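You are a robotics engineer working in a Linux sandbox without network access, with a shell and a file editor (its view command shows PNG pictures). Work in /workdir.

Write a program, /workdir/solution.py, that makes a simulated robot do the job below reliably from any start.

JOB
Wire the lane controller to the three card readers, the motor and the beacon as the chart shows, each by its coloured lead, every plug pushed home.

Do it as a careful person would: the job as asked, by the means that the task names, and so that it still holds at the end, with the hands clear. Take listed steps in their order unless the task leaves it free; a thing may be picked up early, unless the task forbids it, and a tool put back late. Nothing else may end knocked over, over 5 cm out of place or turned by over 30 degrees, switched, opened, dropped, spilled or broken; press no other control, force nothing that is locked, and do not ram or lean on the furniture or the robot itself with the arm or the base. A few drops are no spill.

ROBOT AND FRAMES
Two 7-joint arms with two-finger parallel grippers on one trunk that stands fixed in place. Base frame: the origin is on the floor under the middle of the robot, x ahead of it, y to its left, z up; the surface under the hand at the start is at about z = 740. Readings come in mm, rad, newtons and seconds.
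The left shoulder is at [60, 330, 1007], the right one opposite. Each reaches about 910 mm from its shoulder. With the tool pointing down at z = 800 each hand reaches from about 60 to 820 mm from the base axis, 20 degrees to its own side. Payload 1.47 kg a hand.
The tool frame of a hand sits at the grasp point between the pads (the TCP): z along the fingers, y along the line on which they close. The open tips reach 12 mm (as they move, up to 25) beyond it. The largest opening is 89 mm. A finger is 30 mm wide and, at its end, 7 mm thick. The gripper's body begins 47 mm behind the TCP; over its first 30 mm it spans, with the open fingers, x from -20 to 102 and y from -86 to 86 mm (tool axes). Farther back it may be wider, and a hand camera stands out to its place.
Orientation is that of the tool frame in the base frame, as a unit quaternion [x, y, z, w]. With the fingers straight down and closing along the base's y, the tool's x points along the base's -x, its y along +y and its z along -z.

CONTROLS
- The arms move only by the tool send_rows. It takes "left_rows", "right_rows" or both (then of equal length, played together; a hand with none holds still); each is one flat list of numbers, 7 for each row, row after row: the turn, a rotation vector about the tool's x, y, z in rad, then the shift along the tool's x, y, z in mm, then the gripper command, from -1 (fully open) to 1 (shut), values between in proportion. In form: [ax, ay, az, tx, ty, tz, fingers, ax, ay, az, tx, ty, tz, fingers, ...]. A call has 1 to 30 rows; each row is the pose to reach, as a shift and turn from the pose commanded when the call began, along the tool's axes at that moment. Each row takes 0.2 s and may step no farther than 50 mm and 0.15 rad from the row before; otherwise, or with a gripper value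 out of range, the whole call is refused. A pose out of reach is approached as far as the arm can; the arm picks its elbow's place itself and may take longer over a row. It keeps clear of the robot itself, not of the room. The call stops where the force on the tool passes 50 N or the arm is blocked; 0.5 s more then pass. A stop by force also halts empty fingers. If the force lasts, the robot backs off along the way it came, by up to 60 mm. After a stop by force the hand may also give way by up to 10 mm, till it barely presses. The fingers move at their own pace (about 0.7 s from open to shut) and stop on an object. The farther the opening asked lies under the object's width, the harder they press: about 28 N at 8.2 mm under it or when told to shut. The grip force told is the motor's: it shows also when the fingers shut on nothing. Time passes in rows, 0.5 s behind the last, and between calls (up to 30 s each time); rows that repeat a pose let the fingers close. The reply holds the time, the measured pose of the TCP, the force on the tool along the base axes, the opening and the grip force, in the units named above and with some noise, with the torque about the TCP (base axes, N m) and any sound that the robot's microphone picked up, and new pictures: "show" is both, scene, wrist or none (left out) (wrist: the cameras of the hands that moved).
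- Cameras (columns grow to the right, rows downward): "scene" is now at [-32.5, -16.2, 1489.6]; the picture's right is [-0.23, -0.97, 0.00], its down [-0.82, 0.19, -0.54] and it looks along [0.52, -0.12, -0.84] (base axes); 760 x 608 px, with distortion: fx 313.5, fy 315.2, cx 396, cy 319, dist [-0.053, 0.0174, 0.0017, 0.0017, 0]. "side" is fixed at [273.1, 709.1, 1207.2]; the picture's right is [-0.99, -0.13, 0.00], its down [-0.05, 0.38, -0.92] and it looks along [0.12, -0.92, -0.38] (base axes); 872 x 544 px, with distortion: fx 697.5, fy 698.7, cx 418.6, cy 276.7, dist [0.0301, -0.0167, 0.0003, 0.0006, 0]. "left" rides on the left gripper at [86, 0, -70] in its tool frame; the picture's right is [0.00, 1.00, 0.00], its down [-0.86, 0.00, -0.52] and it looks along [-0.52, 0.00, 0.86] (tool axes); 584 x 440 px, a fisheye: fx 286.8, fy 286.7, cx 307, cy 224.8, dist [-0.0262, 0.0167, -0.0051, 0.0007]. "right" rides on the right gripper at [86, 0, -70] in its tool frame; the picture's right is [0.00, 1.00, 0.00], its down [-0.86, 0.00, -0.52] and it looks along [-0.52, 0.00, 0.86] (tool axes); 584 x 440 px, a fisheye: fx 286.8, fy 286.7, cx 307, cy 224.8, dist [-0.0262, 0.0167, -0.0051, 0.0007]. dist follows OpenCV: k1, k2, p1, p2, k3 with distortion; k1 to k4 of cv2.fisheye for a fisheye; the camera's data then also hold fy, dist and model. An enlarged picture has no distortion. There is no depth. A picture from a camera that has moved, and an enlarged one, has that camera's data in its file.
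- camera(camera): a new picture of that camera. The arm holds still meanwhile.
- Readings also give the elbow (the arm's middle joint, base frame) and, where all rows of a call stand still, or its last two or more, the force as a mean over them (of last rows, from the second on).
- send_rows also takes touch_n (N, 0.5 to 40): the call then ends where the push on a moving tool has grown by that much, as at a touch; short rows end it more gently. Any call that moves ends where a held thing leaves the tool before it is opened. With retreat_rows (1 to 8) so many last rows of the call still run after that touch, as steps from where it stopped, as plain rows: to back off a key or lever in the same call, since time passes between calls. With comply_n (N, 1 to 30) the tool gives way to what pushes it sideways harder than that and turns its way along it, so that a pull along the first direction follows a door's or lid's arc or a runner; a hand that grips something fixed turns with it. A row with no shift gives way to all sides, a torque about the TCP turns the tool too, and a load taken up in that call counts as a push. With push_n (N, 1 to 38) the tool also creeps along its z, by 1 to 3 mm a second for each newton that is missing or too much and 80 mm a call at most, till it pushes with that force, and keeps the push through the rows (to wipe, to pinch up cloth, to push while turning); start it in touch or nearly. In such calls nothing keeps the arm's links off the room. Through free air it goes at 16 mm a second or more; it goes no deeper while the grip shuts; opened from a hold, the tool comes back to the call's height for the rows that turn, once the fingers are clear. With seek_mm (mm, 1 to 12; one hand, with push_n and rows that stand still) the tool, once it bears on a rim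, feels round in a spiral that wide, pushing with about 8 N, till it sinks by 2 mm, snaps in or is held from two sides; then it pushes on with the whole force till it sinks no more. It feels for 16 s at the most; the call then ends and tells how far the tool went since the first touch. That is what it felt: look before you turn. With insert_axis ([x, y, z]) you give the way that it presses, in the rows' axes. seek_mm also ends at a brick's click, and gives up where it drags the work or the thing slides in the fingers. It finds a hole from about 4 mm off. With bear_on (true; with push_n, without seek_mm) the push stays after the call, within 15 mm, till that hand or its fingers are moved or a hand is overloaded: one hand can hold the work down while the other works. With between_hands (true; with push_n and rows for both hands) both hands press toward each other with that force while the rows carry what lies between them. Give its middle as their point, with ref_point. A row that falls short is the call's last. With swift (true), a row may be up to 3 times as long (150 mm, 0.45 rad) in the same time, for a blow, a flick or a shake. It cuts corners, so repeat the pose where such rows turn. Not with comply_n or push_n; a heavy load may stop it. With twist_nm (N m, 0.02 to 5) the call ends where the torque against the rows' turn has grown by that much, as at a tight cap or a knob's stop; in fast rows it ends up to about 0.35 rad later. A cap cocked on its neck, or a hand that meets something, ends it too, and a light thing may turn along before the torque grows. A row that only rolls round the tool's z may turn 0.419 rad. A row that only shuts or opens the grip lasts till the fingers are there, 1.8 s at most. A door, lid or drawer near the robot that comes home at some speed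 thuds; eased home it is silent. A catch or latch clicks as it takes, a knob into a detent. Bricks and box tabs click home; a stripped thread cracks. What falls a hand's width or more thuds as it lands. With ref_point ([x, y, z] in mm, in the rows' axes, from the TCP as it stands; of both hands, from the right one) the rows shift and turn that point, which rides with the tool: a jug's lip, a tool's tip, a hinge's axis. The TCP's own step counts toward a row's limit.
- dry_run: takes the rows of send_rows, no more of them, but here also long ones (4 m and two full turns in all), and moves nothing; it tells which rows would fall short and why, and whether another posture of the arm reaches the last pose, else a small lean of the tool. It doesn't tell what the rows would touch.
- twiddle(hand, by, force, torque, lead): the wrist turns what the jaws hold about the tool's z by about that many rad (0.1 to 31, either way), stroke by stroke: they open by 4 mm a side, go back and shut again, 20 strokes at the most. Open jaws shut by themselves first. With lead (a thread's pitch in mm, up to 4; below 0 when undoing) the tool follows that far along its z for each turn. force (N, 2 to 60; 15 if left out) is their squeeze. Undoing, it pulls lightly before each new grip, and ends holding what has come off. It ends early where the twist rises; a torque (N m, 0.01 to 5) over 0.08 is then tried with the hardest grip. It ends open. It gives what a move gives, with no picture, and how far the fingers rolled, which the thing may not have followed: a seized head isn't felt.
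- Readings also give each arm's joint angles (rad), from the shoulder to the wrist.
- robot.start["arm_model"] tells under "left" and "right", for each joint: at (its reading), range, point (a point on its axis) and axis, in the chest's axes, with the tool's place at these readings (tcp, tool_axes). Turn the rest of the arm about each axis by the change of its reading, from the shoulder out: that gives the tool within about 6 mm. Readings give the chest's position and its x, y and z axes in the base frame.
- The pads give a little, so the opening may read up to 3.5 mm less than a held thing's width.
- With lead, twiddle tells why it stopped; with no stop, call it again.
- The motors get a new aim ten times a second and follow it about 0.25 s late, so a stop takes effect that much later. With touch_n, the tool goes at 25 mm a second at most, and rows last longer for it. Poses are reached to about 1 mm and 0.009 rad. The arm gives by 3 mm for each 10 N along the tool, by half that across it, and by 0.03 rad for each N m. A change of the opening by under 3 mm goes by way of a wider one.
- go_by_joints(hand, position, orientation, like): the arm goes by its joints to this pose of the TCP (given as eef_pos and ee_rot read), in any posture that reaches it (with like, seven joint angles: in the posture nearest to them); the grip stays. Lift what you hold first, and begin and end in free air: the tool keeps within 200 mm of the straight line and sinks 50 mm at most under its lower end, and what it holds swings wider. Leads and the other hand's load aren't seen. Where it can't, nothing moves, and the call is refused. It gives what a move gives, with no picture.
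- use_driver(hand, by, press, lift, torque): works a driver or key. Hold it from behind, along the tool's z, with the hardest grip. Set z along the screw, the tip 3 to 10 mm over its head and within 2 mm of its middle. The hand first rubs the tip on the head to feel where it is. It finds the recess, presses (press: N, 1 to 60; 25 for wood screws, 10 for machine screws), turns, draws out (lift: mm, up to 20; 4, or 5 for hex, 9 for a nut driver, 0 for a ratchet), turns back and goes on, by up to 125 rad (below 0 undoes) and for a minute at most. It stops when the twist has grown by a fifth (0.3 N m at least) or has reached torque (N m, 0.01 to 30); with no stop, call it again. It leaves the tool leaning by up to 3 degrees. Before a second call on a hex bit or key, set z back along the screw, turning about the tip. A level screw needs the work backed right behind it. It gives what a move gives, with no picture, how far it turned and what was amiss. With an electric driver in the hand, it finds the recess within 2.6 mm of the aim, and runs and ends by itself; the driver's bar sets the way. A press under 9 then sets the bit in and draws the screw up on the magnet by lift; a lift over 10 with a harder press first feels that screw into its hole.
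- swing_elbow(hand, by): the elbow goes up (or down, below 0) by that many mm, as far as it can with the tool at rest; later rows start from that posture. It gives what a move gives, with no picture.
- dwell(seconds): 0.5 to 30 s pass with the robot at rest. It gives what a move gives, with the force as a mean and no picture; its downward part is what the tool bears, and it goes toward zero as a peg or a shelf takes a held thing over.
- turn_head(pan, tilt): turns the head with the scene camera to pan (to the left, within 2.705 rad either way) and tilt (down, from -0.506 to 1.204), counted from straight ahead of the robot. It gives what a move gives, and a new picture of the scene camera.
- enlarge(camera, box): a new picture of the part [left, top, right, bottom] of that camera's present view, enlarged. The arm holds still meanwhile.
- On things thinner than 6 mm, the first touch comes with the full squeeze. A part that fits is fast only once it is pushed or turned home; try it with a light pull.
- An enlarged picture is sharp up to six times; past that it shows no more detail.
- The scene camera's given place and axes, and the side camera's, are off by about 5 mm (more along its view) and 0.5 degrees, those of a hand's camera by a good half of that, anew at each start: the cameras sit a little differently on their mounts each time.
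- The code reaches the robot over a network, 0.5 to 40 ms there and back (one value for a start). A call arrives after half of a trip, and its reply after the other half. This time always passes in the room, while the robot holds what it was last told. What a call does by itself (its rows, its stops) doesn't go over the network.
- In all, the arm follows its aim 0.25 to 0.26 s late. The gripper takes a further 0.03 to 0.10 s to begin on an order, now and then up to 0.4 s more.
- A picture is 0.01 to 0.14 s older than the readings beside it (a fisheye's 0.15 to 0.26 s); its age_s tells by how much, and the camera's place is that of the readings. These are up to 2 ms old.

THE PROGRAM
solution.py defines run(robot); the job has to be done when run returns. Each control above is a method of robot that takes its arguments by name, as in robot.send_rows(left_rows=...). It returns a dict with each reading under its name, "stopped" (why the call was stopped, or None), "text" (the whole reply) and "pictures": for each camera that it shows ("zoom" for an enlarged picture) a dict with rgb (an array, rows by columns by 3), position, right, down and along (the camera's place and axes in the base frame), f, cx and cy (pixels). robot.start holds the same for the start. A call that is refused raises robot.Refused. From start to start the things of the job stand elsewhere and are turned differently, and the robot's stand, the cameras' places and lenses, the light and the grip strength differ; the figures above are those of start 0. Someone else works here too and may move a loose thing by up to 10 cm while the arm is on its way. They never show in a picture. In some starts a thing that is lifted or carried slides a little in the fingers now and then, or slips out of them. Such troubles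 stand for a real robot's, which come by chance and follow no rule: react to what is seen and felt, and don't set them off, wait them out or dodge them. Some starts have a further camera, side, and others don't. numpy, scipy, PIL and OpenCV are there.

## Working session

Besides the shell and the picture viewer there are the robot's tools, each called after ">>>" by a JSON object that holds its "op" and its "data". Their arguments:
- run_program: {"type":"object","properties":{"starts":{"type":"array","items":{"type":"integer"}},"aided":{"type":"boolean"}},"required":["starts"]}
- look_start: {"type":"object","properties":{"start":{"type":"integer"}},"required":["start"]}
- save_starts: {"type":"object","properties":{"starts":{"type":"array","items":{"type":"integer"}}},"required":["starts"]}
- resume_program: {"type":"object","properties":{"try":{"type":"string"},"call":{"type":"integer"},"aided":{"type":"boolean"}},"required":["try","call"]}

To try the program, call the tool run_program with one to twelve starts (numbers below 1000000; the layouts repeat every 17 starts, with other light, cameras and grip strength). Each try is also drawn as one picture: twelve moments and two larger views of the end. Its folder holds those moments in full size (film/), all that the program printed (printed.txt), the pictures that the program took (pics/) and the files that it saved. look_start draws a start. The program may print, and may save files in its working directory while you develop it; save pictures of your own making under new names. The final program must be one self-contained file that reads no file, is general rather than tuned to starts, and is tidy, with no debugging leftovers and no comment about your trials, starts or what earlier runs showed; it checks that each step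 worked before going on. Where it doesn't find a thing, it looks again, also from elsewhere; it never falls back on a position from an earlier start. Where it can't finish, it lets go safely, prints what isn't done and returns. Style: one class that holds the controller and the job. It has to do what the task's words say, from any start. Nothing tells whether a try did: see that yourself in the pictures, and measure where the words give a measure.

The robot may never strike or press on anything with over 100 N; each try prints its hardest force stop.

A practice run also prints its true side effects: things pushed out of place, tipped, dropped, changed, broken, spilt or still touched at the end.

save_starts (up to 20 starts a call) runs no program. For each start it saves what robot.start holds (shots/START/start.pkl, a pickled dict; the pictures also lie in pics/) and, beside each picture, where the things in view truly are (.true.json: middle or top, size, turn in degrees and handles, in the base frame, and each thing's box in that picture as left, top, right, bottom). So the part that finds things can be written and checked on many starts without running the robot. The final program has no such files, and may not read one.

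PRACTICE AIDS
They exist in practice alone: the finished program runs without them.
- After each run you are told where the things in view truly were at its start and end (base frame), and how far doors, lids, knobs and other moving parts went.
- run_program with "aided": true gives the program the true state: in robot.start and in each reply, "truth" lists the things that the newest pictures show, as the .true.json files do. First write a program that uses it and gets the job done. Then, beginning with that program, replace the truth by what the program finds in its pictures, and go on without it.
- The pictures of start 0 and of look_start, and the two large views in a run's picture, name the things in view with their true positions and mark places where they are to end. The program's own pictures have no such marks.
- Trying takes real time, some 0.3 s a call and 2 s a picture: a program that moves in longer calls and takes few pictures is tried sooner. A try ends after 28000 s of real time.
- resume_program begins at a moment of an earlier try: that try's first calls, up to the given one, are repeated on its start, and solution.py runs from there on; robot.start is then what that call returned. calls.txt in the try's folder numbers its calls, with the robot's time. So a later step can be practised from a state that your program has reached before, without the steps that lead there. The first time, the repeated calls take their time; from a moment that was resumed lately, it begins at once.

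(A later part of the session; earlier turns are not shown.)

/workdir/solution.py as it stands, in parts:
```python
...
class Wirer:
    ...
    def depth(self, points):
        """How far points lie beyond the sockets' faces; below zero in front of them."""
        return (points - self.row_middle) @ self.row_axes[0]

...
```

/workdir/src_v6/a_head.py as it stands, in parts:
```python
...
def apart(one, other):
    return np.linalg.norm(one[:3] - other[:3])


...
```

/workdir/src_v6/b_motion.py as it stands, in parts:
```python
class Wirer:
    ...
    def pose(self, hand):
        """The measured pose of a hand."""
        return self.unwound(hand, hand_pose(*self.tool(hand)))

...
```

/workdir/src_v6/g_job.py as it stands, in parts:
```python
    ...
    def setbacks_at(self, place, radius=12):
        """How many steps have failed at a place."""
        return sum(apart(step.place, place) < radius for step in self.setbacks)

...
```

View /workdir/v/t.png

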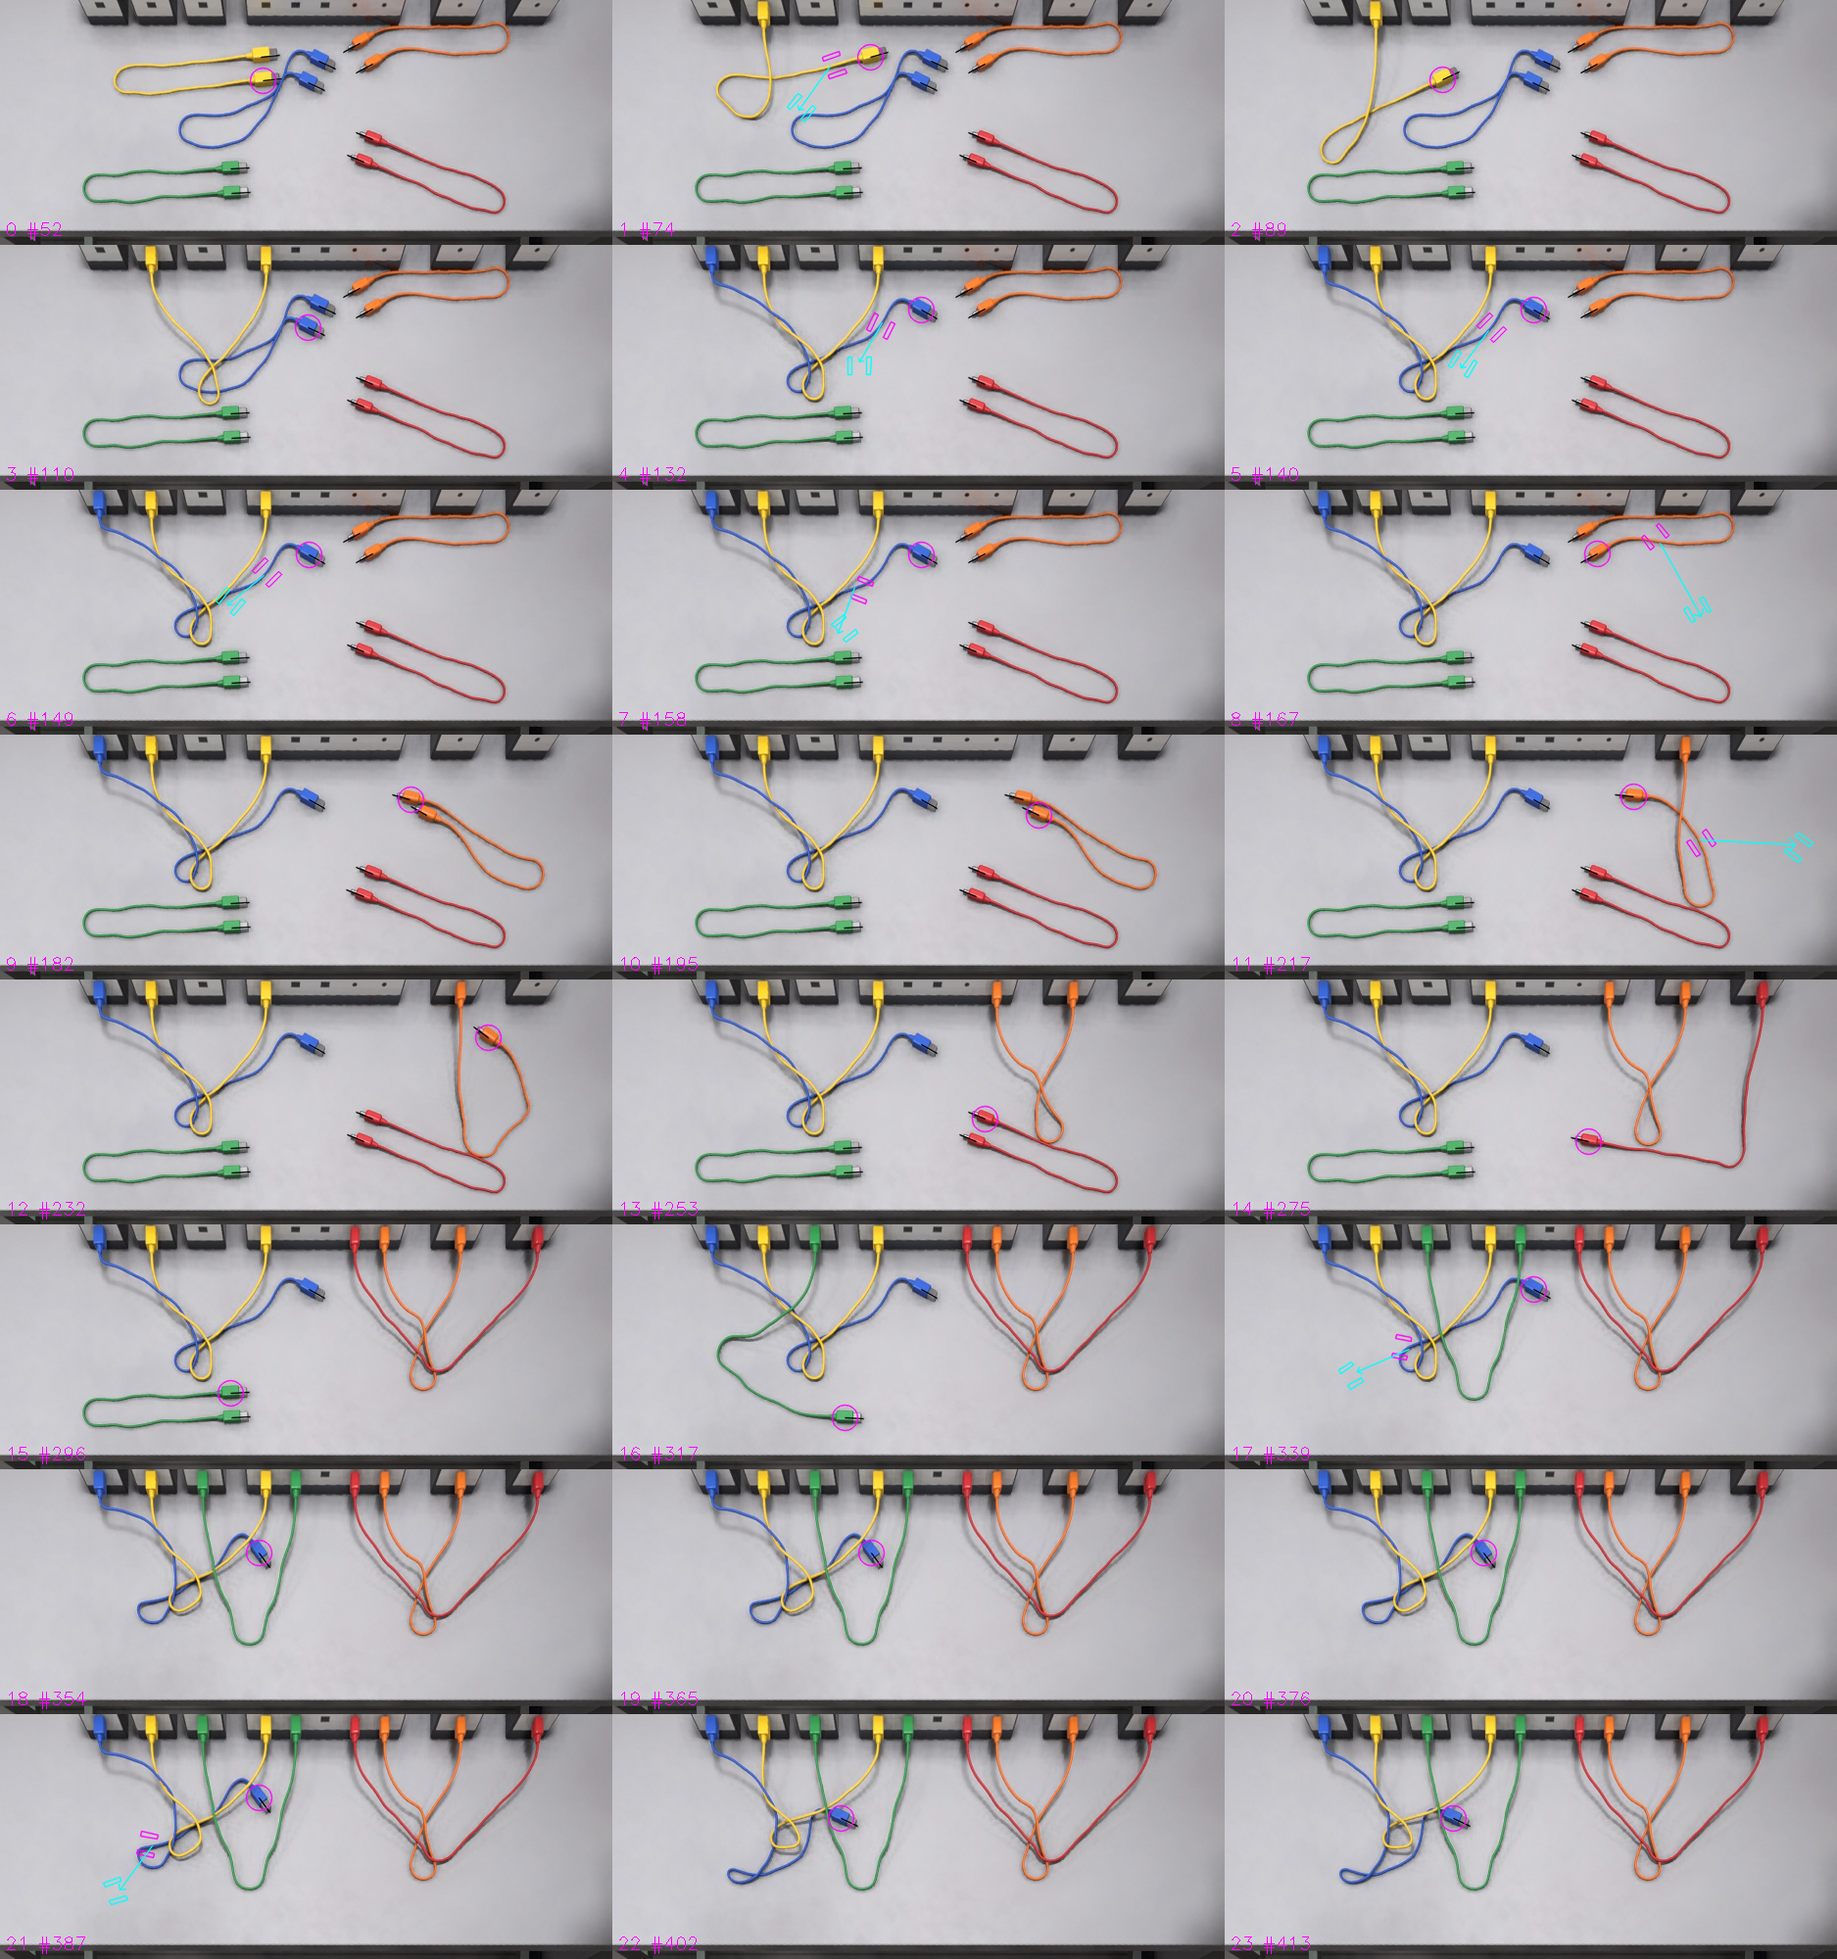

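```bash
cd /workdir && ls && wc -l src/*.py && cat build.sh && cat src/g_job.py
```

```text
build.sh
dev
log.txt
pics
runs
shots
solution.py
src
src_v1
src_v2
src_v3
src_v4
src_v5
src_v6
start0
v
  245 src/a_head.py
  147 src/b_motion.py
  190 src/c_look.py
   48 src/d_chart.py
  151 src/e_plugs.py
  245 src/f_hands.py
  244 src/g_job.py
   82 src/z_debug.py
   28 src/z_exp.py
    4 src/z_final.py
   44 src/z_test1.py
 1428 total
#!/bin/bash
cd /workdir; cat src/[a-g]_*.py src/${1:-z_debug}.py > solution.py; python3 -c "import solution"
    # ---- Taking stock

    def in_sockets(self):
        """Looks which of the plugs that were pushed in are still home. Gives those that are in, home or not."""
        plugs = []
        for colour, sockets in self.wiring.items():
            for socket in filter(lambda socket: socket.pushed, sockets):
                view = self.overview[int(self.side(socket.place) < 0)]
                plug = self.fit_plug([view], colour, self.seat(socket, 3), LYING, (1.5, 0.9))
                out = -self.depth(plug.pose[:3]) - PLUGS[socket.kind].body[0]
                socket.home = min(out, 1.5) if socket.home is None else socket.home
                socket.pushed = plug.fit > 0.4 and out < PLUGS[socket.kind].pin[0]
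                socket.wired = socket.pushed and out < socket.home + 1.0
                plug.pose, plug.socket = self.seat(socket, out), socket
                plugs += [plug] * int(socket.pushed)
        return plugs

    def add_loose(self, plugs, views, sides):
        """Adds to some plugs the clearest ones that views of the table show, up to two of each colour."""
        for colour in self.wiring:
            found = []
            for view, side in zip(views, sides):
                middle = self.around([*self.row_middle[:2], TABLE + 7], [-200], [side], [0])[0]
                if sum(plug.colour == colour for plug in plugs) < 2:
                    found += [(plug, view) for plug in
                              self.find_plugs(view, colour, sheet(middle, *self.row_axes[:2], 460, 700, 1.0))]
            for plug, view in sorted(found, key=lambda sighting: -sighting[0].fit):
                mates = [other for other in plugs if other.colour == colour]
                if len(mates) < 2 and all(apart(plug.pose, mate.pose) > 11 for mate in mates):
                    self.note_leads(view, plug)
                    plugs.append(plug)

    def look_from_above(self, hand, side):
        """A view of one side of the table from a hand."""
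        middle = self.around([*self.row_middle[:2], TABLE], [-200], [side], [0])[0]
        self.opening[hand] = FULL_OPENING
        self.approach(hand, np.array([*self.around(middle, [-90], [0], [270])[0], self.row_yaw, 0.5, 0]))
        view = self.look(hand, self.around(middle, [-200, 200], [-330, 330], [0]))
        self.park(hand)
        return view

    def survey(self):
        """Finds all plugs with the scene camera; looks for missing ones with the hands, and along their leads."""
        self.stand_clear()
        middle, sides = [*self.row_middle[:2], TABLE], (230, -230)
        self.overview = [self.look("scene", self.around(middle, [-370, 50], [side - 290, side + 290], [0]))
                         for side in sides]
        plugs = self.in_sockets()
        self.add_loose(plugs, self.overview, sides)
        for hand in HANDS:
            if len(plugs) < SOCKET_COUNT:
                with suppress(Trouble):
                    self.add_loose(plugs, [self.look_from_above(hand, SIDE[hand] * 280)], [SIDE[hand] * 280])
        found = [plug.colour for plug in plugs]
        return plugs + [self.far_end(plug) for plug in plugs if found.count(plug.colour) == 1]

    # ---- Planning

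    def setbacks_at(self, place, radius=12):
        """How many steps have failed at a place."""
        return sum(apart(step.place, place) < radius for step in self.setbacks)

    def grips(self, plug):
        """Yields each socket, hand and lean with which a plug can be wired from where it is."""
        empty = [socket for socket in self.wiring[plug.colour] if not socket.pushed]
        for socket, hand, lean in product([plug.socket] if plug.socket else empty, HANDS, (0.1, 0.26, 0.42)):
            start, end = (self.hand_at(pose, self.hold_for(plug, lean)) for pose in (plug.pose, self.seat(socket)))
            if self.reaches(hand, end) and self.can_take(hand, start, 2 if plug.socket else 5):
                yield socket, hand, lean

    def plan_wiring(self, plug, mate):
        """The handiest way to wire a plug. A lead's first plug goes back along it, uncrossed, to spare its mate."""
        failed = [step for step in self.setbacks if apart(step.place, plug.pose) < (12 if plug.fit > 0.8 else 40)]
        left_of_mate = (plug.pose[:3] - mate.pose[:3]) @ plug_axes(plug.pose)[:, 1] > 0
        steps = []
        for socket, hand, lean in self.grips(plug):
            cost = (100 * abs(lean - (0.1 if plug.flanked else 0.25))
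                    - 0.02 * SIDE[hand] * (socket.place[1] + plug.pose[1])
                    + sum(100 + 20 * (step.hand == hand) + 20 * (step.socket is socket) for step in failed))
            if not mate.socket:
                way = unit(socket.place - np.mean([other.place for other in self.wiring[plug.colour]], axis=0))
                crossed = (way @ self.row_axes[1] > 0) != left_of_mate
                cost += 40 * crossed + 40 * (1 + way @ heading(plug.pose[3]))
            steps.append(Record(action=self.wire, plug=plug, place=plug.pose, hand=hand, socket=socket, lean=lean,
                                cost=cost))
        return cheapest(steps)

    def pinches(self, plug, course):
        """Yields the ways to pinch a plug's lead: first where it lies free, near the plug and in line with it."""
        shown = self.sample(self.overview, plug.colour, course[None, :, :3])[0][0] > 0.5
        distances = gaps(course, [plug.pose])
        slacks = distances[0] + TRACE_STEP * np.arange(len(course)) - distances
        styles = [(0.26, 0), (0.55, 0), (0.35, 0.4), (0.35, -0.4), (0.55, 0.75), (0.55, -0.75)]
        options = []
        for index, (lean, skew), about in product(np.flatnonzero(shown[3::2]) * 2 + 3, styles, (np.pi, 0)):
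            place, yaw = course[index], course[index, 3] + about
            grip = self.pinch_at(place[:3], yaw + skew, lean)
            crowding = self.pinch_crowding(self.overview, plug.colour, place, grip[3], 24)
            cost = (4 * (index + slacks[index]) + 300 * self.setbacks_at(place, 25) + 100 * (lean + abs(skew))
                    + (crowding >= 5) * (600 + 5 * crowding))
            if crowding < 80 and self.clears_boxes(grip):
                options.append(Record(cost=cost, index=index, slack=slacks[index], place=place, yaw=yaw, lean=lean,
                                      grip=grip, crowding=crowding))
        for option, hand in product(sorted(options, key=lambda option: option.cost), HANDS):
            if self.can_take(hand, option.grip):
                yield Record(**vars(option), hand=hand)

    def leads_seen(self):
        """For each colour, the places on the table where its lead is seen."""
        points, _, _ = footprint([*self.row_middle[:2], TABLE + 3], self.row_yaw, np.arange(TABLE_FRONT, 0, 3),
                                 np.arange(-560, 560, 3.0))
        return {colour: points[self.sample(self.overview, colour, points)[0] > 0.5] for colour in self.wiring}

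    def plan_landing(self, plug, mate, pinch, clutter, fixed):
        """Where best to draw a pinched lead straight to, so that its plug, following like a trailer, can be taken."""
        rod = (plug.pose[:3] - pinch.place[:3]) * [1, 1, 0]
        rod_yaw, rod_length = np.arctan2(rod[1], rod[0]), np.linalg.norm(rod)
        lengths, angles = np.meshgrid(np.arange(15, 271, 15), np.linspace(-1.75, 1.75, 15))
        turns = 2 * np.arctan(np.tan(angles / 2) * np.exp(-lengths / rod_length)) - angles
        spots = pinch.place[:3] - (lengths[..., None] + 0.7 * pinch.slack) * heading(rod_yaw - angles)
        places = spots + (rod_length + 0.7 * pinch.slack) * heading(rod_yaw + turns) + 4 * UP
        room, depths = gaps(places, clutter), self.depth(places)
        costs = (0.4 * lengths + 30 * np.abs(turns) + 3 * np.abs(depths - np.clip(depths, TABLE_FRONT + 90, -95))
                 + np.maximum(35 + 0.1 * rod_length - room, 0) * 10 + np.maximum(12 - room, 0).cumsum(axis=1) * 3
                 + 500 * (gaps(spots, fixed) < 16).cumsum(axis=1).clip(0, 1))
        allowed = ((gaps(places, [plug.pose]) > 30 + 0.1 * rod_length) & (self.depth(spots) > TABLE_FRONT + 40)
                   & (np.abs(self.side(spots)) < self.side(self.sockets[0].place) + 130))
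        if mate.socket:
            allowed &= gaps(spots, [mate.pose]) + TRACE_STEP * pinch.index < LEAD_REACH
        tows = []
        for at in sorted(zip(*np.nonzero(allowed)), key=lambda at: costs[at])[:25]:
            landing = self.unwound(pinch.hand, self.pinch_at(spots[at], pinch.yaw + turns[at], pinch.lean))
            way = np.linspace(self.unwound(pinch.hand, pinch.grip), landing, 6)
            if (abs(way[-1, 3] - way[0, 3]) < 2.6 and self.can_take(pinch.hand, landing)
                    and all(self.clears_boxes(raised(pose, 20)) for pose in way)):
                laid = Record(**{**vars(plug), "pose": np.array([*places[at], plug.pose[3] + turns[at], 0, 0])})
                enough = any(self.grips(laid))
                tows.append(Record(action=self.tow, plug=plug, place=pinch.place, hand=pinch.hand, socket=None,
                                   pinch=pinch, landing=landing, cost=pinch.cost + costs[at] + 500 * (not enough)))
                if enough:
                    break
        return cheapest(tows)

    def plan_tow(self, plug, mate):
        """The handiest way to tow a plug to where it can be taken."""
        course, seen = self.trace(plug, 300), self.leads_seen()
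        own = seen.pop(plug.colour)
        begun = [colour for colour in seen if any(socket.pushed for socket in self.wiring[colour])]
        fixed = np.vstack([np.empty((0, 3))] + [seen[colour] for colour in begun])
        tows = []
        for pinch in islice(self.pinches(plug, course), 40):
            towed = (gaps(own, [plug.pose]) < 22) | (gaps(own, course[:pinch.index + 8]) < 10)
            tows.append(self.plan_landing(plug, mate, pinch, np.vstack([own[~towed], *seen.values()]), fixed))
        return cheapest(tows)

    def drape(self, colour):
        """Where a lead will hang once it is wired: from its sockets down to a point between them."""
        ends = [self.seat(socket, 14)[:3] for socket in self.wiring[colour]]
        tip = np.mean(ends, axis=0) - np.sqrt(max(LEAD_REACH ** 2 - apart(*ends) ** 2, 0)) / 2 * self.row_axes[0]
        return np.vstack([np.linspace(end, tip, 20) for end in ends])

    def rank(self, pair, plugs):
        """When a lead is to be wired, the lower the sooner.

        One that is begun goes first, then those near the boxes. One waits that lies under a loose lead, or
        that would come to hang over a loose plug.
        """
        if any(plug.socket for plug in pair):
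            return -400
        others = [plug for plug in plugs if not plug.socket and plug.colour != pair[0].colour]
        rank = 80 * sum(plug.covered for plug in pair) - max(self.depth(plug.pose[:3]) for plug in pair)
        rank += 90 * sum(gaps([plug.pose], self.drape(pair[0].colour))[0] < 25 for plug in others)
        courses = np.array([self.trace(plug, LEAD_REACH // 2)[:, :3] for plug in pair])
        line = np.linspace(courses[:, :-1], courses[:, 1:], TRACE_STEP, endpoint=False).reshape(1, -1, 3)
        loose = {plug.colour for plug in others}
        hidden = sum((self.sample(self.overview, colour, line)[0] > 0.5).sum() for colour in loose)
        return rank + min(8 * hidden, 100)

    def next_step(self, plugs):
        """The next plug to wire or, if the lead whose turn it is has none that can be taken, to tow."""
        tasks = []
        for colour in self.wiring:
            pair = [plug for plug in plugs if plug.colour == colour]
            failed = [step for step in self.setbacks if step.plug.colour == colour]
            rank = self.rank(pair, plugs) + 15 * len(failed) ** 2 if pair else 0
            tows_failed = sum(step.socket is None for step in failed)
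            for plug, mate in permutations(pair, 2):
                if plug.socket and plug.socket.wired:
                    continue
                wiring = self.plan_wiring(plug, mate)
                if wiring:
                    doubt = 100 * plug.covered + 500 * max(0.8 - plug.fit, 0)
                    tasks.append((rank + wiring.cost + doubt, wiring, plug, mate))
                if not plug.socket:
                    delay = 220 if wiring else 70 + 0.3 * max(self.depth(plug.pose[:3]) + 100, 0)
                    tasks.append((rank + delay + 90 * tows_failed, None, plug, mate))
        tasks.sort(key=lambda task: task[0])
        return next(filter(None, (wiring or self.plan_tow(plug, mate) for _, wiring, plug, mate in tasks)), None)

    # ---- The job

    def prepare(self):
        """Finds and measures the sockets and reads the chart."""
        self.stand_clear()
        self.turn_head(np.array([620, -60, TABLE + 30]))
        self.find_sockets()
        self.turn_head(self.row_middle - 100 * self.row_axes[0])
        self.measure_sockets()
        self.stand_clear()
        self.wiring = self.read_chart()

    def attempt(self, step):
        """Does a step, and leaves its hand empty and clear whether it works or not."""
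        try:
            step.action(step)
        except (Trouble, self.robot.Refused) as trouble:
            print(f"Setback: {trouble}.")
            self.setbacks.append(step)
            if self.held and self.reading[f"{step.hand}_width"] > 8:
                self.put_back()
        finally:
            self.held = None
            self.let_go(step.hand)

    def work(self):
        """Does the job, and tells what is left of it."""
        try:
            self.prepare()
            plugs = self.survey()
            for _ in range(MOST_STEPS):
                step = self.next_step(plugs)
                if step is None:
                    break
                self.attempt(step)
                plugs = self.survey()
        except (Trouble, self.robot.Refused) as trouble:
            print(f"Stopped: {trouble}.")
            with suppress(self.robot.Refused):
                self.stand_clear()
        left = [colour for colour, sockets in self.wiring.items() if not all(socket.wired for socket in sockets)]
        if not self.wiring or left:
            print(f"Not done: these leads aren't wired: {', '.join(left or HUES)}.")
        else:
            print("Done: every plug is home.")
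```

```bash
cd /workdir && python3 - <<'E'
p='src/g_job.py'
s=open(p).read()
old="""            tows_failed = sum(step.socket is None for step in failed)
            for plug, mate in permutations(pair, 2):
"""
new="""            for plug, mate in permutations(pair, 2):
"""
assert old in s
s=s.replace(old,new)
old="""                    delay = 220 if wiring else 70 + 0.3 * max(self.depth(plug.pose[:3]) + 100, 0)
"""
new="""                    tows_failed = sum(not step.socket and apart(step.plug.pose, plug.pose) < 30 for step in failed)
                    delay = 220 if wiring else 70 + 0.3 * max(self.depth(plug.pose[:3]) + 100, 0)
"""
assert old in s
s=s.replace(old,new)
old="300 * self.setbacks_at(place, 25)"
assert old in s
s=s.replace(old,"800 * self.setbacks_at(place, 25)")
open(p,'w').write(s)
E
./build.sh z_final; awk 'length>120' solution.py; cat src/a_head.py src/b_motion.py src/z_final.py
```

```text
"""Wires the lane controller to the readers, the motor and the beacon as the chart shows.

The robot measures the sockets, reads the chart, and then goes step by step: it looks over the
table, wires the handiest plug or tows one by its lead to where it can be taken, and looks again,
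till every plug is seen to be home.

Lengths are in mm and angles in rad. A hand pose is [x, y, z, yaw, lean, roll]: at zero angles the
fingers point down and close along y; lean tips them toward the heading yaw, and roll turns the
hand about that heading. A plug pose is [x, y, z, yaw, pitch, roll] of the middle of its body.
"""
from contextlib import suppress
from functools import cache
from itertools import combinations, islice, permutations, product
from types import SimpleNamespace as Record

import cv2
import numpy as np
from scipy.optimize import least_squares, linear_sum_assignment
from scipy.spatial.distance import cdist
from scipy.spatial.transform import Rotation

HANDS = ("left", "right")
OTHER = {"left": "right", "right": "left"}
SIDE = {"left": 1, "right": -1}
UP = np.array([0.0, 0.0, 1.0])
TABLE = 740.0
TABLE_FRONT = -340.0
TRANSIT = TABLE + 165
FULL_OPENING = 88.7
WORK_OPENING = 24.0
FINGER_LENGTH = 24.5
FINGER_HALF_WIDTH = 15.0

SOCKET_COUNT = 10
SOCKET_HEIGHT = 40.0
HOLES = {"flat": (13.4, 9.4), "round": (6.8, 6.8)}
PLUGS = {"flat": Record(body=(14.0, 8.0, 7.0), rounding=2.0, pin=(13.0, 6.0, 4.0)),
         "round": Record(body=(14.0, 7.0, 7.0), rounding=4.2, pin=(10.0, 2.7, 2.7))}
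RELIEF_LENGTH = 10.0
LEAD_REACH = 440
HUES = {"red": 358, "orange": 22, "yellow": 50, "green": 138, "blue": 222}

# How far each value of a plug's pose may be off a first guess, by the way that the plug is borne.
LYING = np.array([8, 8, 0, 0.3, 0, 0])
PROPPED = np.array([8, 8, 4, 0.3, 0.15, 0])
HELD = np.array([8, 8, 0, 0.3, 0.15, 0])

TRACE_STEP = 6
MOST_STEPS = 60


class Trouble(Exception):
    """A step didn't work out."""


def unit(vector):
    return vector / np.linalg.norm(vector, axis=-1, keepdims=True)


def wrap(angle):
    return (angle + np.pi) % (2 * np.pi) - np.pi


def heading(yaw):
    return np.stack([np.cos(yaw), np.sin(yaw), np.zeros_like(yaw)], axis=-1)


def shifted(pose, way):
    return np.concatenate([pose[:3] + way, pose[3:]])


def raised(pose, rise):
    return shifted(pose, rise * UP)


def apart(one, other):
    return np.linalg.norm(one[:3] - other[:3])


def gaps(points, others):
    """The level distance from each of some points to the nearest of some others."""
    points = np.asarray(points)
    nearest = cdist(points[..., :2].reshape(-1, 2), np.asarray(others)[:, :2]).min(axis=1, initial=1000)
    return nearest.reshape(points.shape[:-1])


def cheapest(choices):
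    """The one with the lowest cost among some choices and Nones, if there is any."""
    return min(filter(None, choices), key=lambda choice: choice.cost, default=None)


def footprint(place, yaw, alongs, acrosses):
    """A level table of points round a place: the points, and how far each is along and across a heading."""
    along, across = np.meshgrid(alongs, acrosses)
    return place + along[..., None] * heading(yaw) + across[..., None] * heading(yaw + np.pi / 2), along, across


def tool_axes(pose):
    """The tool's axes, as columns, at a hand pose."""
    yaw, lean, roll = pose[3:]
    return Rotation.from_euler("ZXY", [yaw, roll + np.pi, lean]).as_matrix()


def hand_pose(place, axes):
    """The hand pose of a tool with some place and axes."""
    yaw, roll, lean = Rotation.from_matrix(axes * [1, -1, -1]).as_euler("ZXY")
    return np.array([*place, yaw, -lean, roll])


def twisted(pose, angle):
    """A hand pose, turned about the fingers' own direction."""
    return hand_pose(pose[:3], tool_axes(pose) @ Rotation.from_euler("z", angle).as_matrix())


@cache
def gripper_outline():
    """Points on the outside of a gripper and its camera, in the tool's axes."""
    half = WORK_OPENING / 2
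    profile = np.array([[15, half + 7, 24.5], [15, half + 8, 17], [15, half + 14, 15], [15, half + 17, -15],
                        [10, half + 51, -42], [28, 52, -47], [40, 42, -150]])
    side = np.vstack([np.linspace(one, other, 6) for one, other in zip(profile, profile[1:])])
    camera = list(product((72, 90, 108), (-15, 15), (-66,)))
    return np.vstack([side * [x, y, 1] for x, y in product((-1, 1), repeat=2)] + [camera])


def plug_axes(pose):
    """A plug's axes, as columns: toward its pin, to its left and up."""
    return Rotation.from_euler("ZYX", pose[3:]).as_matrix()


@cache
def plug_parts(kind):
    """The corners of a plug's body, strain relief and pin, in its own axes."""
    shape = PLUGS[kind]
    signs = np.array(list(product((-1, 1), repeat=3)))
    bulges = unit(np.array(list(product((0, 1), repeat=3))[1:]))
    body = np.vstack([signs * (shape.body - shape.rounding * (1 - bulge)) for bulge in bulges])
    ring = np.array([[0, np.cos(angle), np.sin(angle)] for angle in np.arange(8) * np.pi / 4])
    relief = np.vstack([ring * 4.0 - [shape.body[0], 0, 0], ring * 2.6 - [shape.body[0] + RELIEF_LENGTH, 0, 0]])
    pin = np.array(list(product((shape.body[0], shape.body[0] + shape.pin[0]), (-1, 1), (-1, 1)))) * [1, *shape.pin[1:]]
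    return body, relief, pin


def inside(corners, pixels, blur):
    """How far each pixel is inside the convex outline of some corners, from 0 to 1."""
    outline = corners[cv2.convexHull(corners.astype(np.float32), returnPoints=False)[:, 0]]
    normals = unit((np.roll(outline, -1, axis=0) - outline)[:, ::-1] * [1, -1] + 1e-12)
    beyond = (pixels @ normals.T - (outline * normals).sum(axis=1)).max(axis=1)
    return 0.5 - 0.5 * np.tanh(beyond / blur)


def project(view, points):
    """Where points of the base frame lie in an enlarged picture."""
    local = (points - view.place) @ view.axes
    return view.centre + view.f * local[..., :2] / np.maximum(local[..., 2:], 1e-3)


def drop(view, points, height):
    """Moves points along their lines of sight to a height."""
    rays = points - view.place
    return view.place + rays * (height - view.place[2]) / rays[..., 2:]


def sheet(middle, right, down, width, height, grain):
    """A plane grid round a point; its frame takes [column, row, 1] to the base frame."""
    corner = middle - right * width / 2 - down * height / 2
    return Record(frame=np.column_stack([right * grain, down * grain, corner]), grain=grain,
                  size=(int(width / grain), int(height / grain)))


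def on_sheet(grid, cells):
    """The points of the base frame at some columns and rows of a grid."""
    return cells @ grid.frame[:, :2].T + grid.frame[:, 2]


def flatten(view, image, grid):
    """An image of that view as it falls on a plane grid."""
    lens = np.array([[view.f, 0, view.centre[0]], [0, view.f, view.centre[1]], [0, 0, 1]])
    warp = lens @ view.axes.T @ (grid.frame - np.outer(view.place, [0, 0, 1]))
    return cv2.warpPerspective(image, warp, grid.size, flags=cv2.WARP_INVERSE_MAP | cv2.INTER_LINEAR)


def blobs(mask, least=5, most=np.inf):
    """Yields the columns and rows of each connected part of a mask, unless it meets the border."""
    count, labels, stats, _ = cv2.connectedComponentsWithStats(mask.astype(np.uint8))
    for label in range(1, count):
        left, top, width, height, area = stats[label]
        if least < area < most and 0 < left < mask.shape[1] - width and 0 < top < mask.shape[0] - height:
            rows, columns = np.nonzero(labels[top:top + height, left:left + width] == label)
            yield np.column_stack([columns + left, rows + top])


def colours(rgb):
    """For each lead's colour, how surely each pixel shows it, from 0 to 1.

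    A sheen pales a colour, so a pale patch near a strong one counts in full. Glare turns orange to
    yellow as well, so pale yellow in the midst of orange counts as orange. A bleached patch has the
    colour that encloses it; white glare has none.
    """
    some = rgb[::4, ::4].reshape(-1, 3)
    ground = np.median(some[some.sum(axis=1) >= np.median(some.sum(axis=1))], axis=0)
    hue, saturation, value = cv2.split(cv2.cvtColor((rgb / ground).astype(np.float32), cv2.COLOR_RGB2HSV))
    glare = rgb.max(axis=2) > 248
    saturation[rgb.min(axis=2) > 228] = 0
    strength = (np.clip((saturation - np.where(glare, 0.12, 0.22)) / 0.2, 0, 1)
                * np.clip((saturation * value - 0.06) / 0.08, 0, 1)).astype(np.float32)
    offsets = np.abs((np.arange(361) - np.reshape(list(HUES.values()), (-1, 1)) + 180) % 360 - 180)
    nearest = np.where(offsets.min(axis=0) < 35, offsets.argmin(axis=0), -1)[hue.astype(int)]
    pale = (cv2.erode(saturation, np.ones((7, 7))) > 0.14) & (value > 0.7)
    shares = {}
    for index, colour in enumerate(HUES):
        near = cv2.blur(strength * (nearest == index) * (saturation > 0.45), (81, 81)) > 0.02
        shares[colour] = np.maximum(strength, pale & near) * (nearest == index)
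    amid_orange = cv2.blur((shares["orange"] - shares["yellow"]) * saturation ** 4, (41, 41)) > 0
    paled = shares["yellow"] * (glare & amid_orange & (saturation < 0.5))
    shares.update(orange=shares["orange"] + paled, yellow=shares["yellow"] - paled)
    bleached = glare & (hue > 36) & (saturation > 0.08)
    for share in shares.values():
        for columns, rows in map(np.transpose, blobs(share < 0.7)):
            if bleached[rows, columns].mean() > 0.6:
                share[rows, columns] = 1
    return shares


def lettering(grey):
    """The light lettering that stands free in a picture, in a standard size."""
    grey = cv2.normalize(grey, None, 0, 255, cv2.NORM_MINMAX, cv2.CV_8U)
    level, _ = cv2.threshold(grey, 0, 255, cv2.THRESH_OTSU)
    letters = list(blobs(grey > level, 25))
    if not letters:
        return np.zeros((24, 120), np.float32)
    tallest = max(np.ptp(letter[:, 1]) for letter in letters)
    left, top, width, height = cv2.boundingRect(
        np.vstack([letter for letter in letters if np.ptp(letter[:, 1]) > 0.6 * tallest]).astype(np.int32))
    word = cv2.resize(grey[top:top + height, left:left + width].astype(np.float32), (120, 24))
    return cv2.GaussianBlur(word, (0, 0), 1.5)


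def alike(word, other):
    """How like two letterings are, up to 1; their ends, where a number stands, count for half."""
    if not (word.any() and other.any()):
        return 0.0
    return np.mean([cv2.matchTemplate(word[:, first:], other[:, first:], cv2.TM_CCOEFF_NORMED) for first in (0, 98)])


class Wirer:
    """Controls the robot and does the job."""

    def __init__(self, robot):
        self.robot = robot
        self.reading = robot.start
        self.opening = dict.fromkeys(HANDS, FULL_OPENING)
        self.lenses = dict(robot.start["pictures"])
        self.mounts = {camera: np.zeros(6) for camera in ("scene", *HANDS)}
        self.shoulders = {hand: np.add(robot.start["chest position"], robot.start["arm_model"][hand]["point"][0])
                          for hand in HANDS}
        self.eyes = {}
        for hand in HANDS:
            place, axes = self.tool(hand)
            lens = self.lenses[hand]
            self.eyes[hand] = ((lens["position"] - place) @ axes, axes.T @ self.axes_of(lens))
        self.parked = set()
        self.row_yaw, self.row_middle = 0.0, None
        self.sockets = []
        self.wiring = {}
        self.overview = []
        self.held = None
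        self.snaps = 0
        self.setbacks = []

    # ---- Moving

    def call(self, control, **arguments):
        """Uses a control of the robot, keeps its readings and counts the snaps that it hears."""
        reply = getattr(self.robot, control)(**arguments)
        self.reading = {**self.reading, **reply}
        self.snaps += any(line.startswith("heard") and "snap" in line for line in reply["text"].splitlines())
        return reply

    def tool(self, hand):
        """The measured place and axes of a tool."""
        return (np.array(self.reading[f"{hand}_eef_pos"], float),
                Rotation.from_quat(self.reading[f"{hand}_ee_rot"]).as_matrix())

    def bearing(self, hand, place):
        """The heading from a shoulder to a place; the wrist turns half a turn either way from it."""
        way = place[:2] - self.shoulders[hand][:2]
        return np.arctan2(way[1], way[0])

    def unwound(self, hand, pose):
        """The same pose with its yaw within the wrist's range."""
        pose = np.array(pose, float)
        bearing = self.bearing(hand, pose)
        pose[3] = bearing + wrap(pose[3] - bearing)
        return pose

    def pose(self, hand):
        """The measured pose of a hand."""
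        return self.unwound(hand, hand_pose(*self.tool(hand)))

    def reaches(self, hand, pose):
        """Whether a pose is well within the reach of an arm and the range of its wrist."""
        along = tool_axes(pose)[:, 2]
        way = pose[:3] - 247 * along - self.shoulders[hand]
        stretch = np.hypot(way @ along, np.linalg.norm(np.cross(way, along)) - 76)
        return 170 < stretch < 632 and abs(wrap(pose[3] - self.bearing(hand, pose))) < 2.85

    def rows(self, hand, poses):
        """The rows that lead from the measured pose through some poses."""
        place, axes = self.tool(hand)
        fingers = 1 - 2 * self.opening[hand] / FULL_OPENING
        rows = [[*Rotation.from_matrix(axes.T @ tool_axes(pose)).as_rotvec(), *((pose[:3] - place) @ axes), fingers]
                for pose in poses]
        return {f"{hand}_rows": np.ravel(rows).tolist()}

    def move(self, hand, *goals, step=35.0, turn=0.12, rest=2, **options):
        """Moves a hand along straight lines through some poses. False if it was stopped or fell short."""
        self.parked.discard(hand)
        path = [self.pose(hand)]
        for goal in goals:
            change = self.unwound(hand, goal) - path[-1]
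            count = int(max(np.linalg.norm(change[:3]) / step, np.abs(change[3:]).sum() / turn)) + 1
            path.extend(path[-1] + np.outer(np.arange(1, count + 1) / count, change))
        path = path[1:] + path[-1:] * rest
        for part in np.array_split(path, -(-len(path) // 28)):
            stopped = self.call("send_rows", **self.rows(hand, part), **options)["stopped"]
            miss = self.pose(hand) - part[-1]
            if stopped or np.linalg.norm(miss[:3]) > 8 or np.abs(wrap(miss[3:])).max() > 0.05:
                return False
        return True

    def reach(self, hand, *goals, **options):
        """Moves a hand through some poses and makes sure that it got there."""
        if not self.move(hand, *goals, **options):
            raise Trouble(f"the {hand} hand {'was stopped' if self.reading['stopped'] else 'fell short'}")

    def ease(self, hand, *goals):
        """Takes a hand gently and exactly through some poses nearby, unless something is in the way."""
        *way, goal = goals
        if self.move(hand, *way, raised(goal, 1), step=4, touch_n=5) or self.pose(hand)[2] < goal[2] + 2:
            self.move(hand, goal)
        if apart(self.pose(hand), goal) > 2.5 or np.linalg.norm(self.reading[f"{hand}_force"]) > 7:
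            raise Trouble(f"the {hand} hand met something")

    def set_fingers(self, hand, opening):
        """Opens or shuts a hand and gives the opening that it then has."""
        self.opening[hand] = opening
        self.move(hand, self.pose(hand), rest=3)
        return self.reading[f"{hand}_width"]

    def swing(self, hand, pose):
        """Takes a hand by its joints to a pose in free air, with the elbow up, where it keeps off the walls."""
        self.parked.discard(hand)
        bearing = self.bearing(hand, pose)
        self.call("go_by_joints", hand=hand, position=pose[:3].tolist(),
                  orientation=Rotation.from_matrix(tool_axes(pose)).as_quat().tolist(),
                  like=[-SIDE[hand] * bearing, 0.2, 0, 1.6, 0, 1.3, SIDE[hand] * wrap(pose[3] - bearing)])

    def travel(self, hand, pose):
        """Lifts an empty hand and takes it to a pose high over the table, in stages if it can't in one."""
        here = self.pose(hand)
        if here[2] < TRANSIT - 15:
            self.move(hand, raised(here, 30), self.over(hand, here), rest=0)
        for stages in (1, 2, 4):
            with suppress(self.robot.Refused):
                for stage in np.linspace(self.pose(hand), self.unwound(hand, pose), stages + 1)[1:]:
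                    self.swing(hand, stage)
                return
        self.move(hand, pose)

    def over(self, hand, pose):
        """Where a hand travels to and from a pose: higher, and a little toward its shoulder."""
        return shifted(pose, max(TRANSIT - pose[2], 0) * UP - 30 * heading(self.bearing(hand, pose)))

    def park(self, hand):
        """Takes an empty hand up and to its own side, out of the scene camera's view."""
        if hand not in self.parked:
            self.travel(hand, np.array([300, SIDE[hand] * 460, TABLE + 280, 0, 0, 0]))
            self.parked.add(hand)

    def stand_clear(self):
        """Parks both hands."""
        for hand in HANDS:
            self.park(hand)

    def approach(self, hand, pose):
        """Brings an empty hand to a pose above the table, with the other one out of its way."""
        self.park(OTHER[hand])
        here = self.pose(hand)
        if apart(here, pose) > 140 or np.abs(wrap(here[3:] - pose[3:])).max() > 0.3:
            self.travel(hand, self.over(hand, pose))
        self.reach(hand, pose, rest=3)


def run(robot):
    Wirer(robot).work()
```

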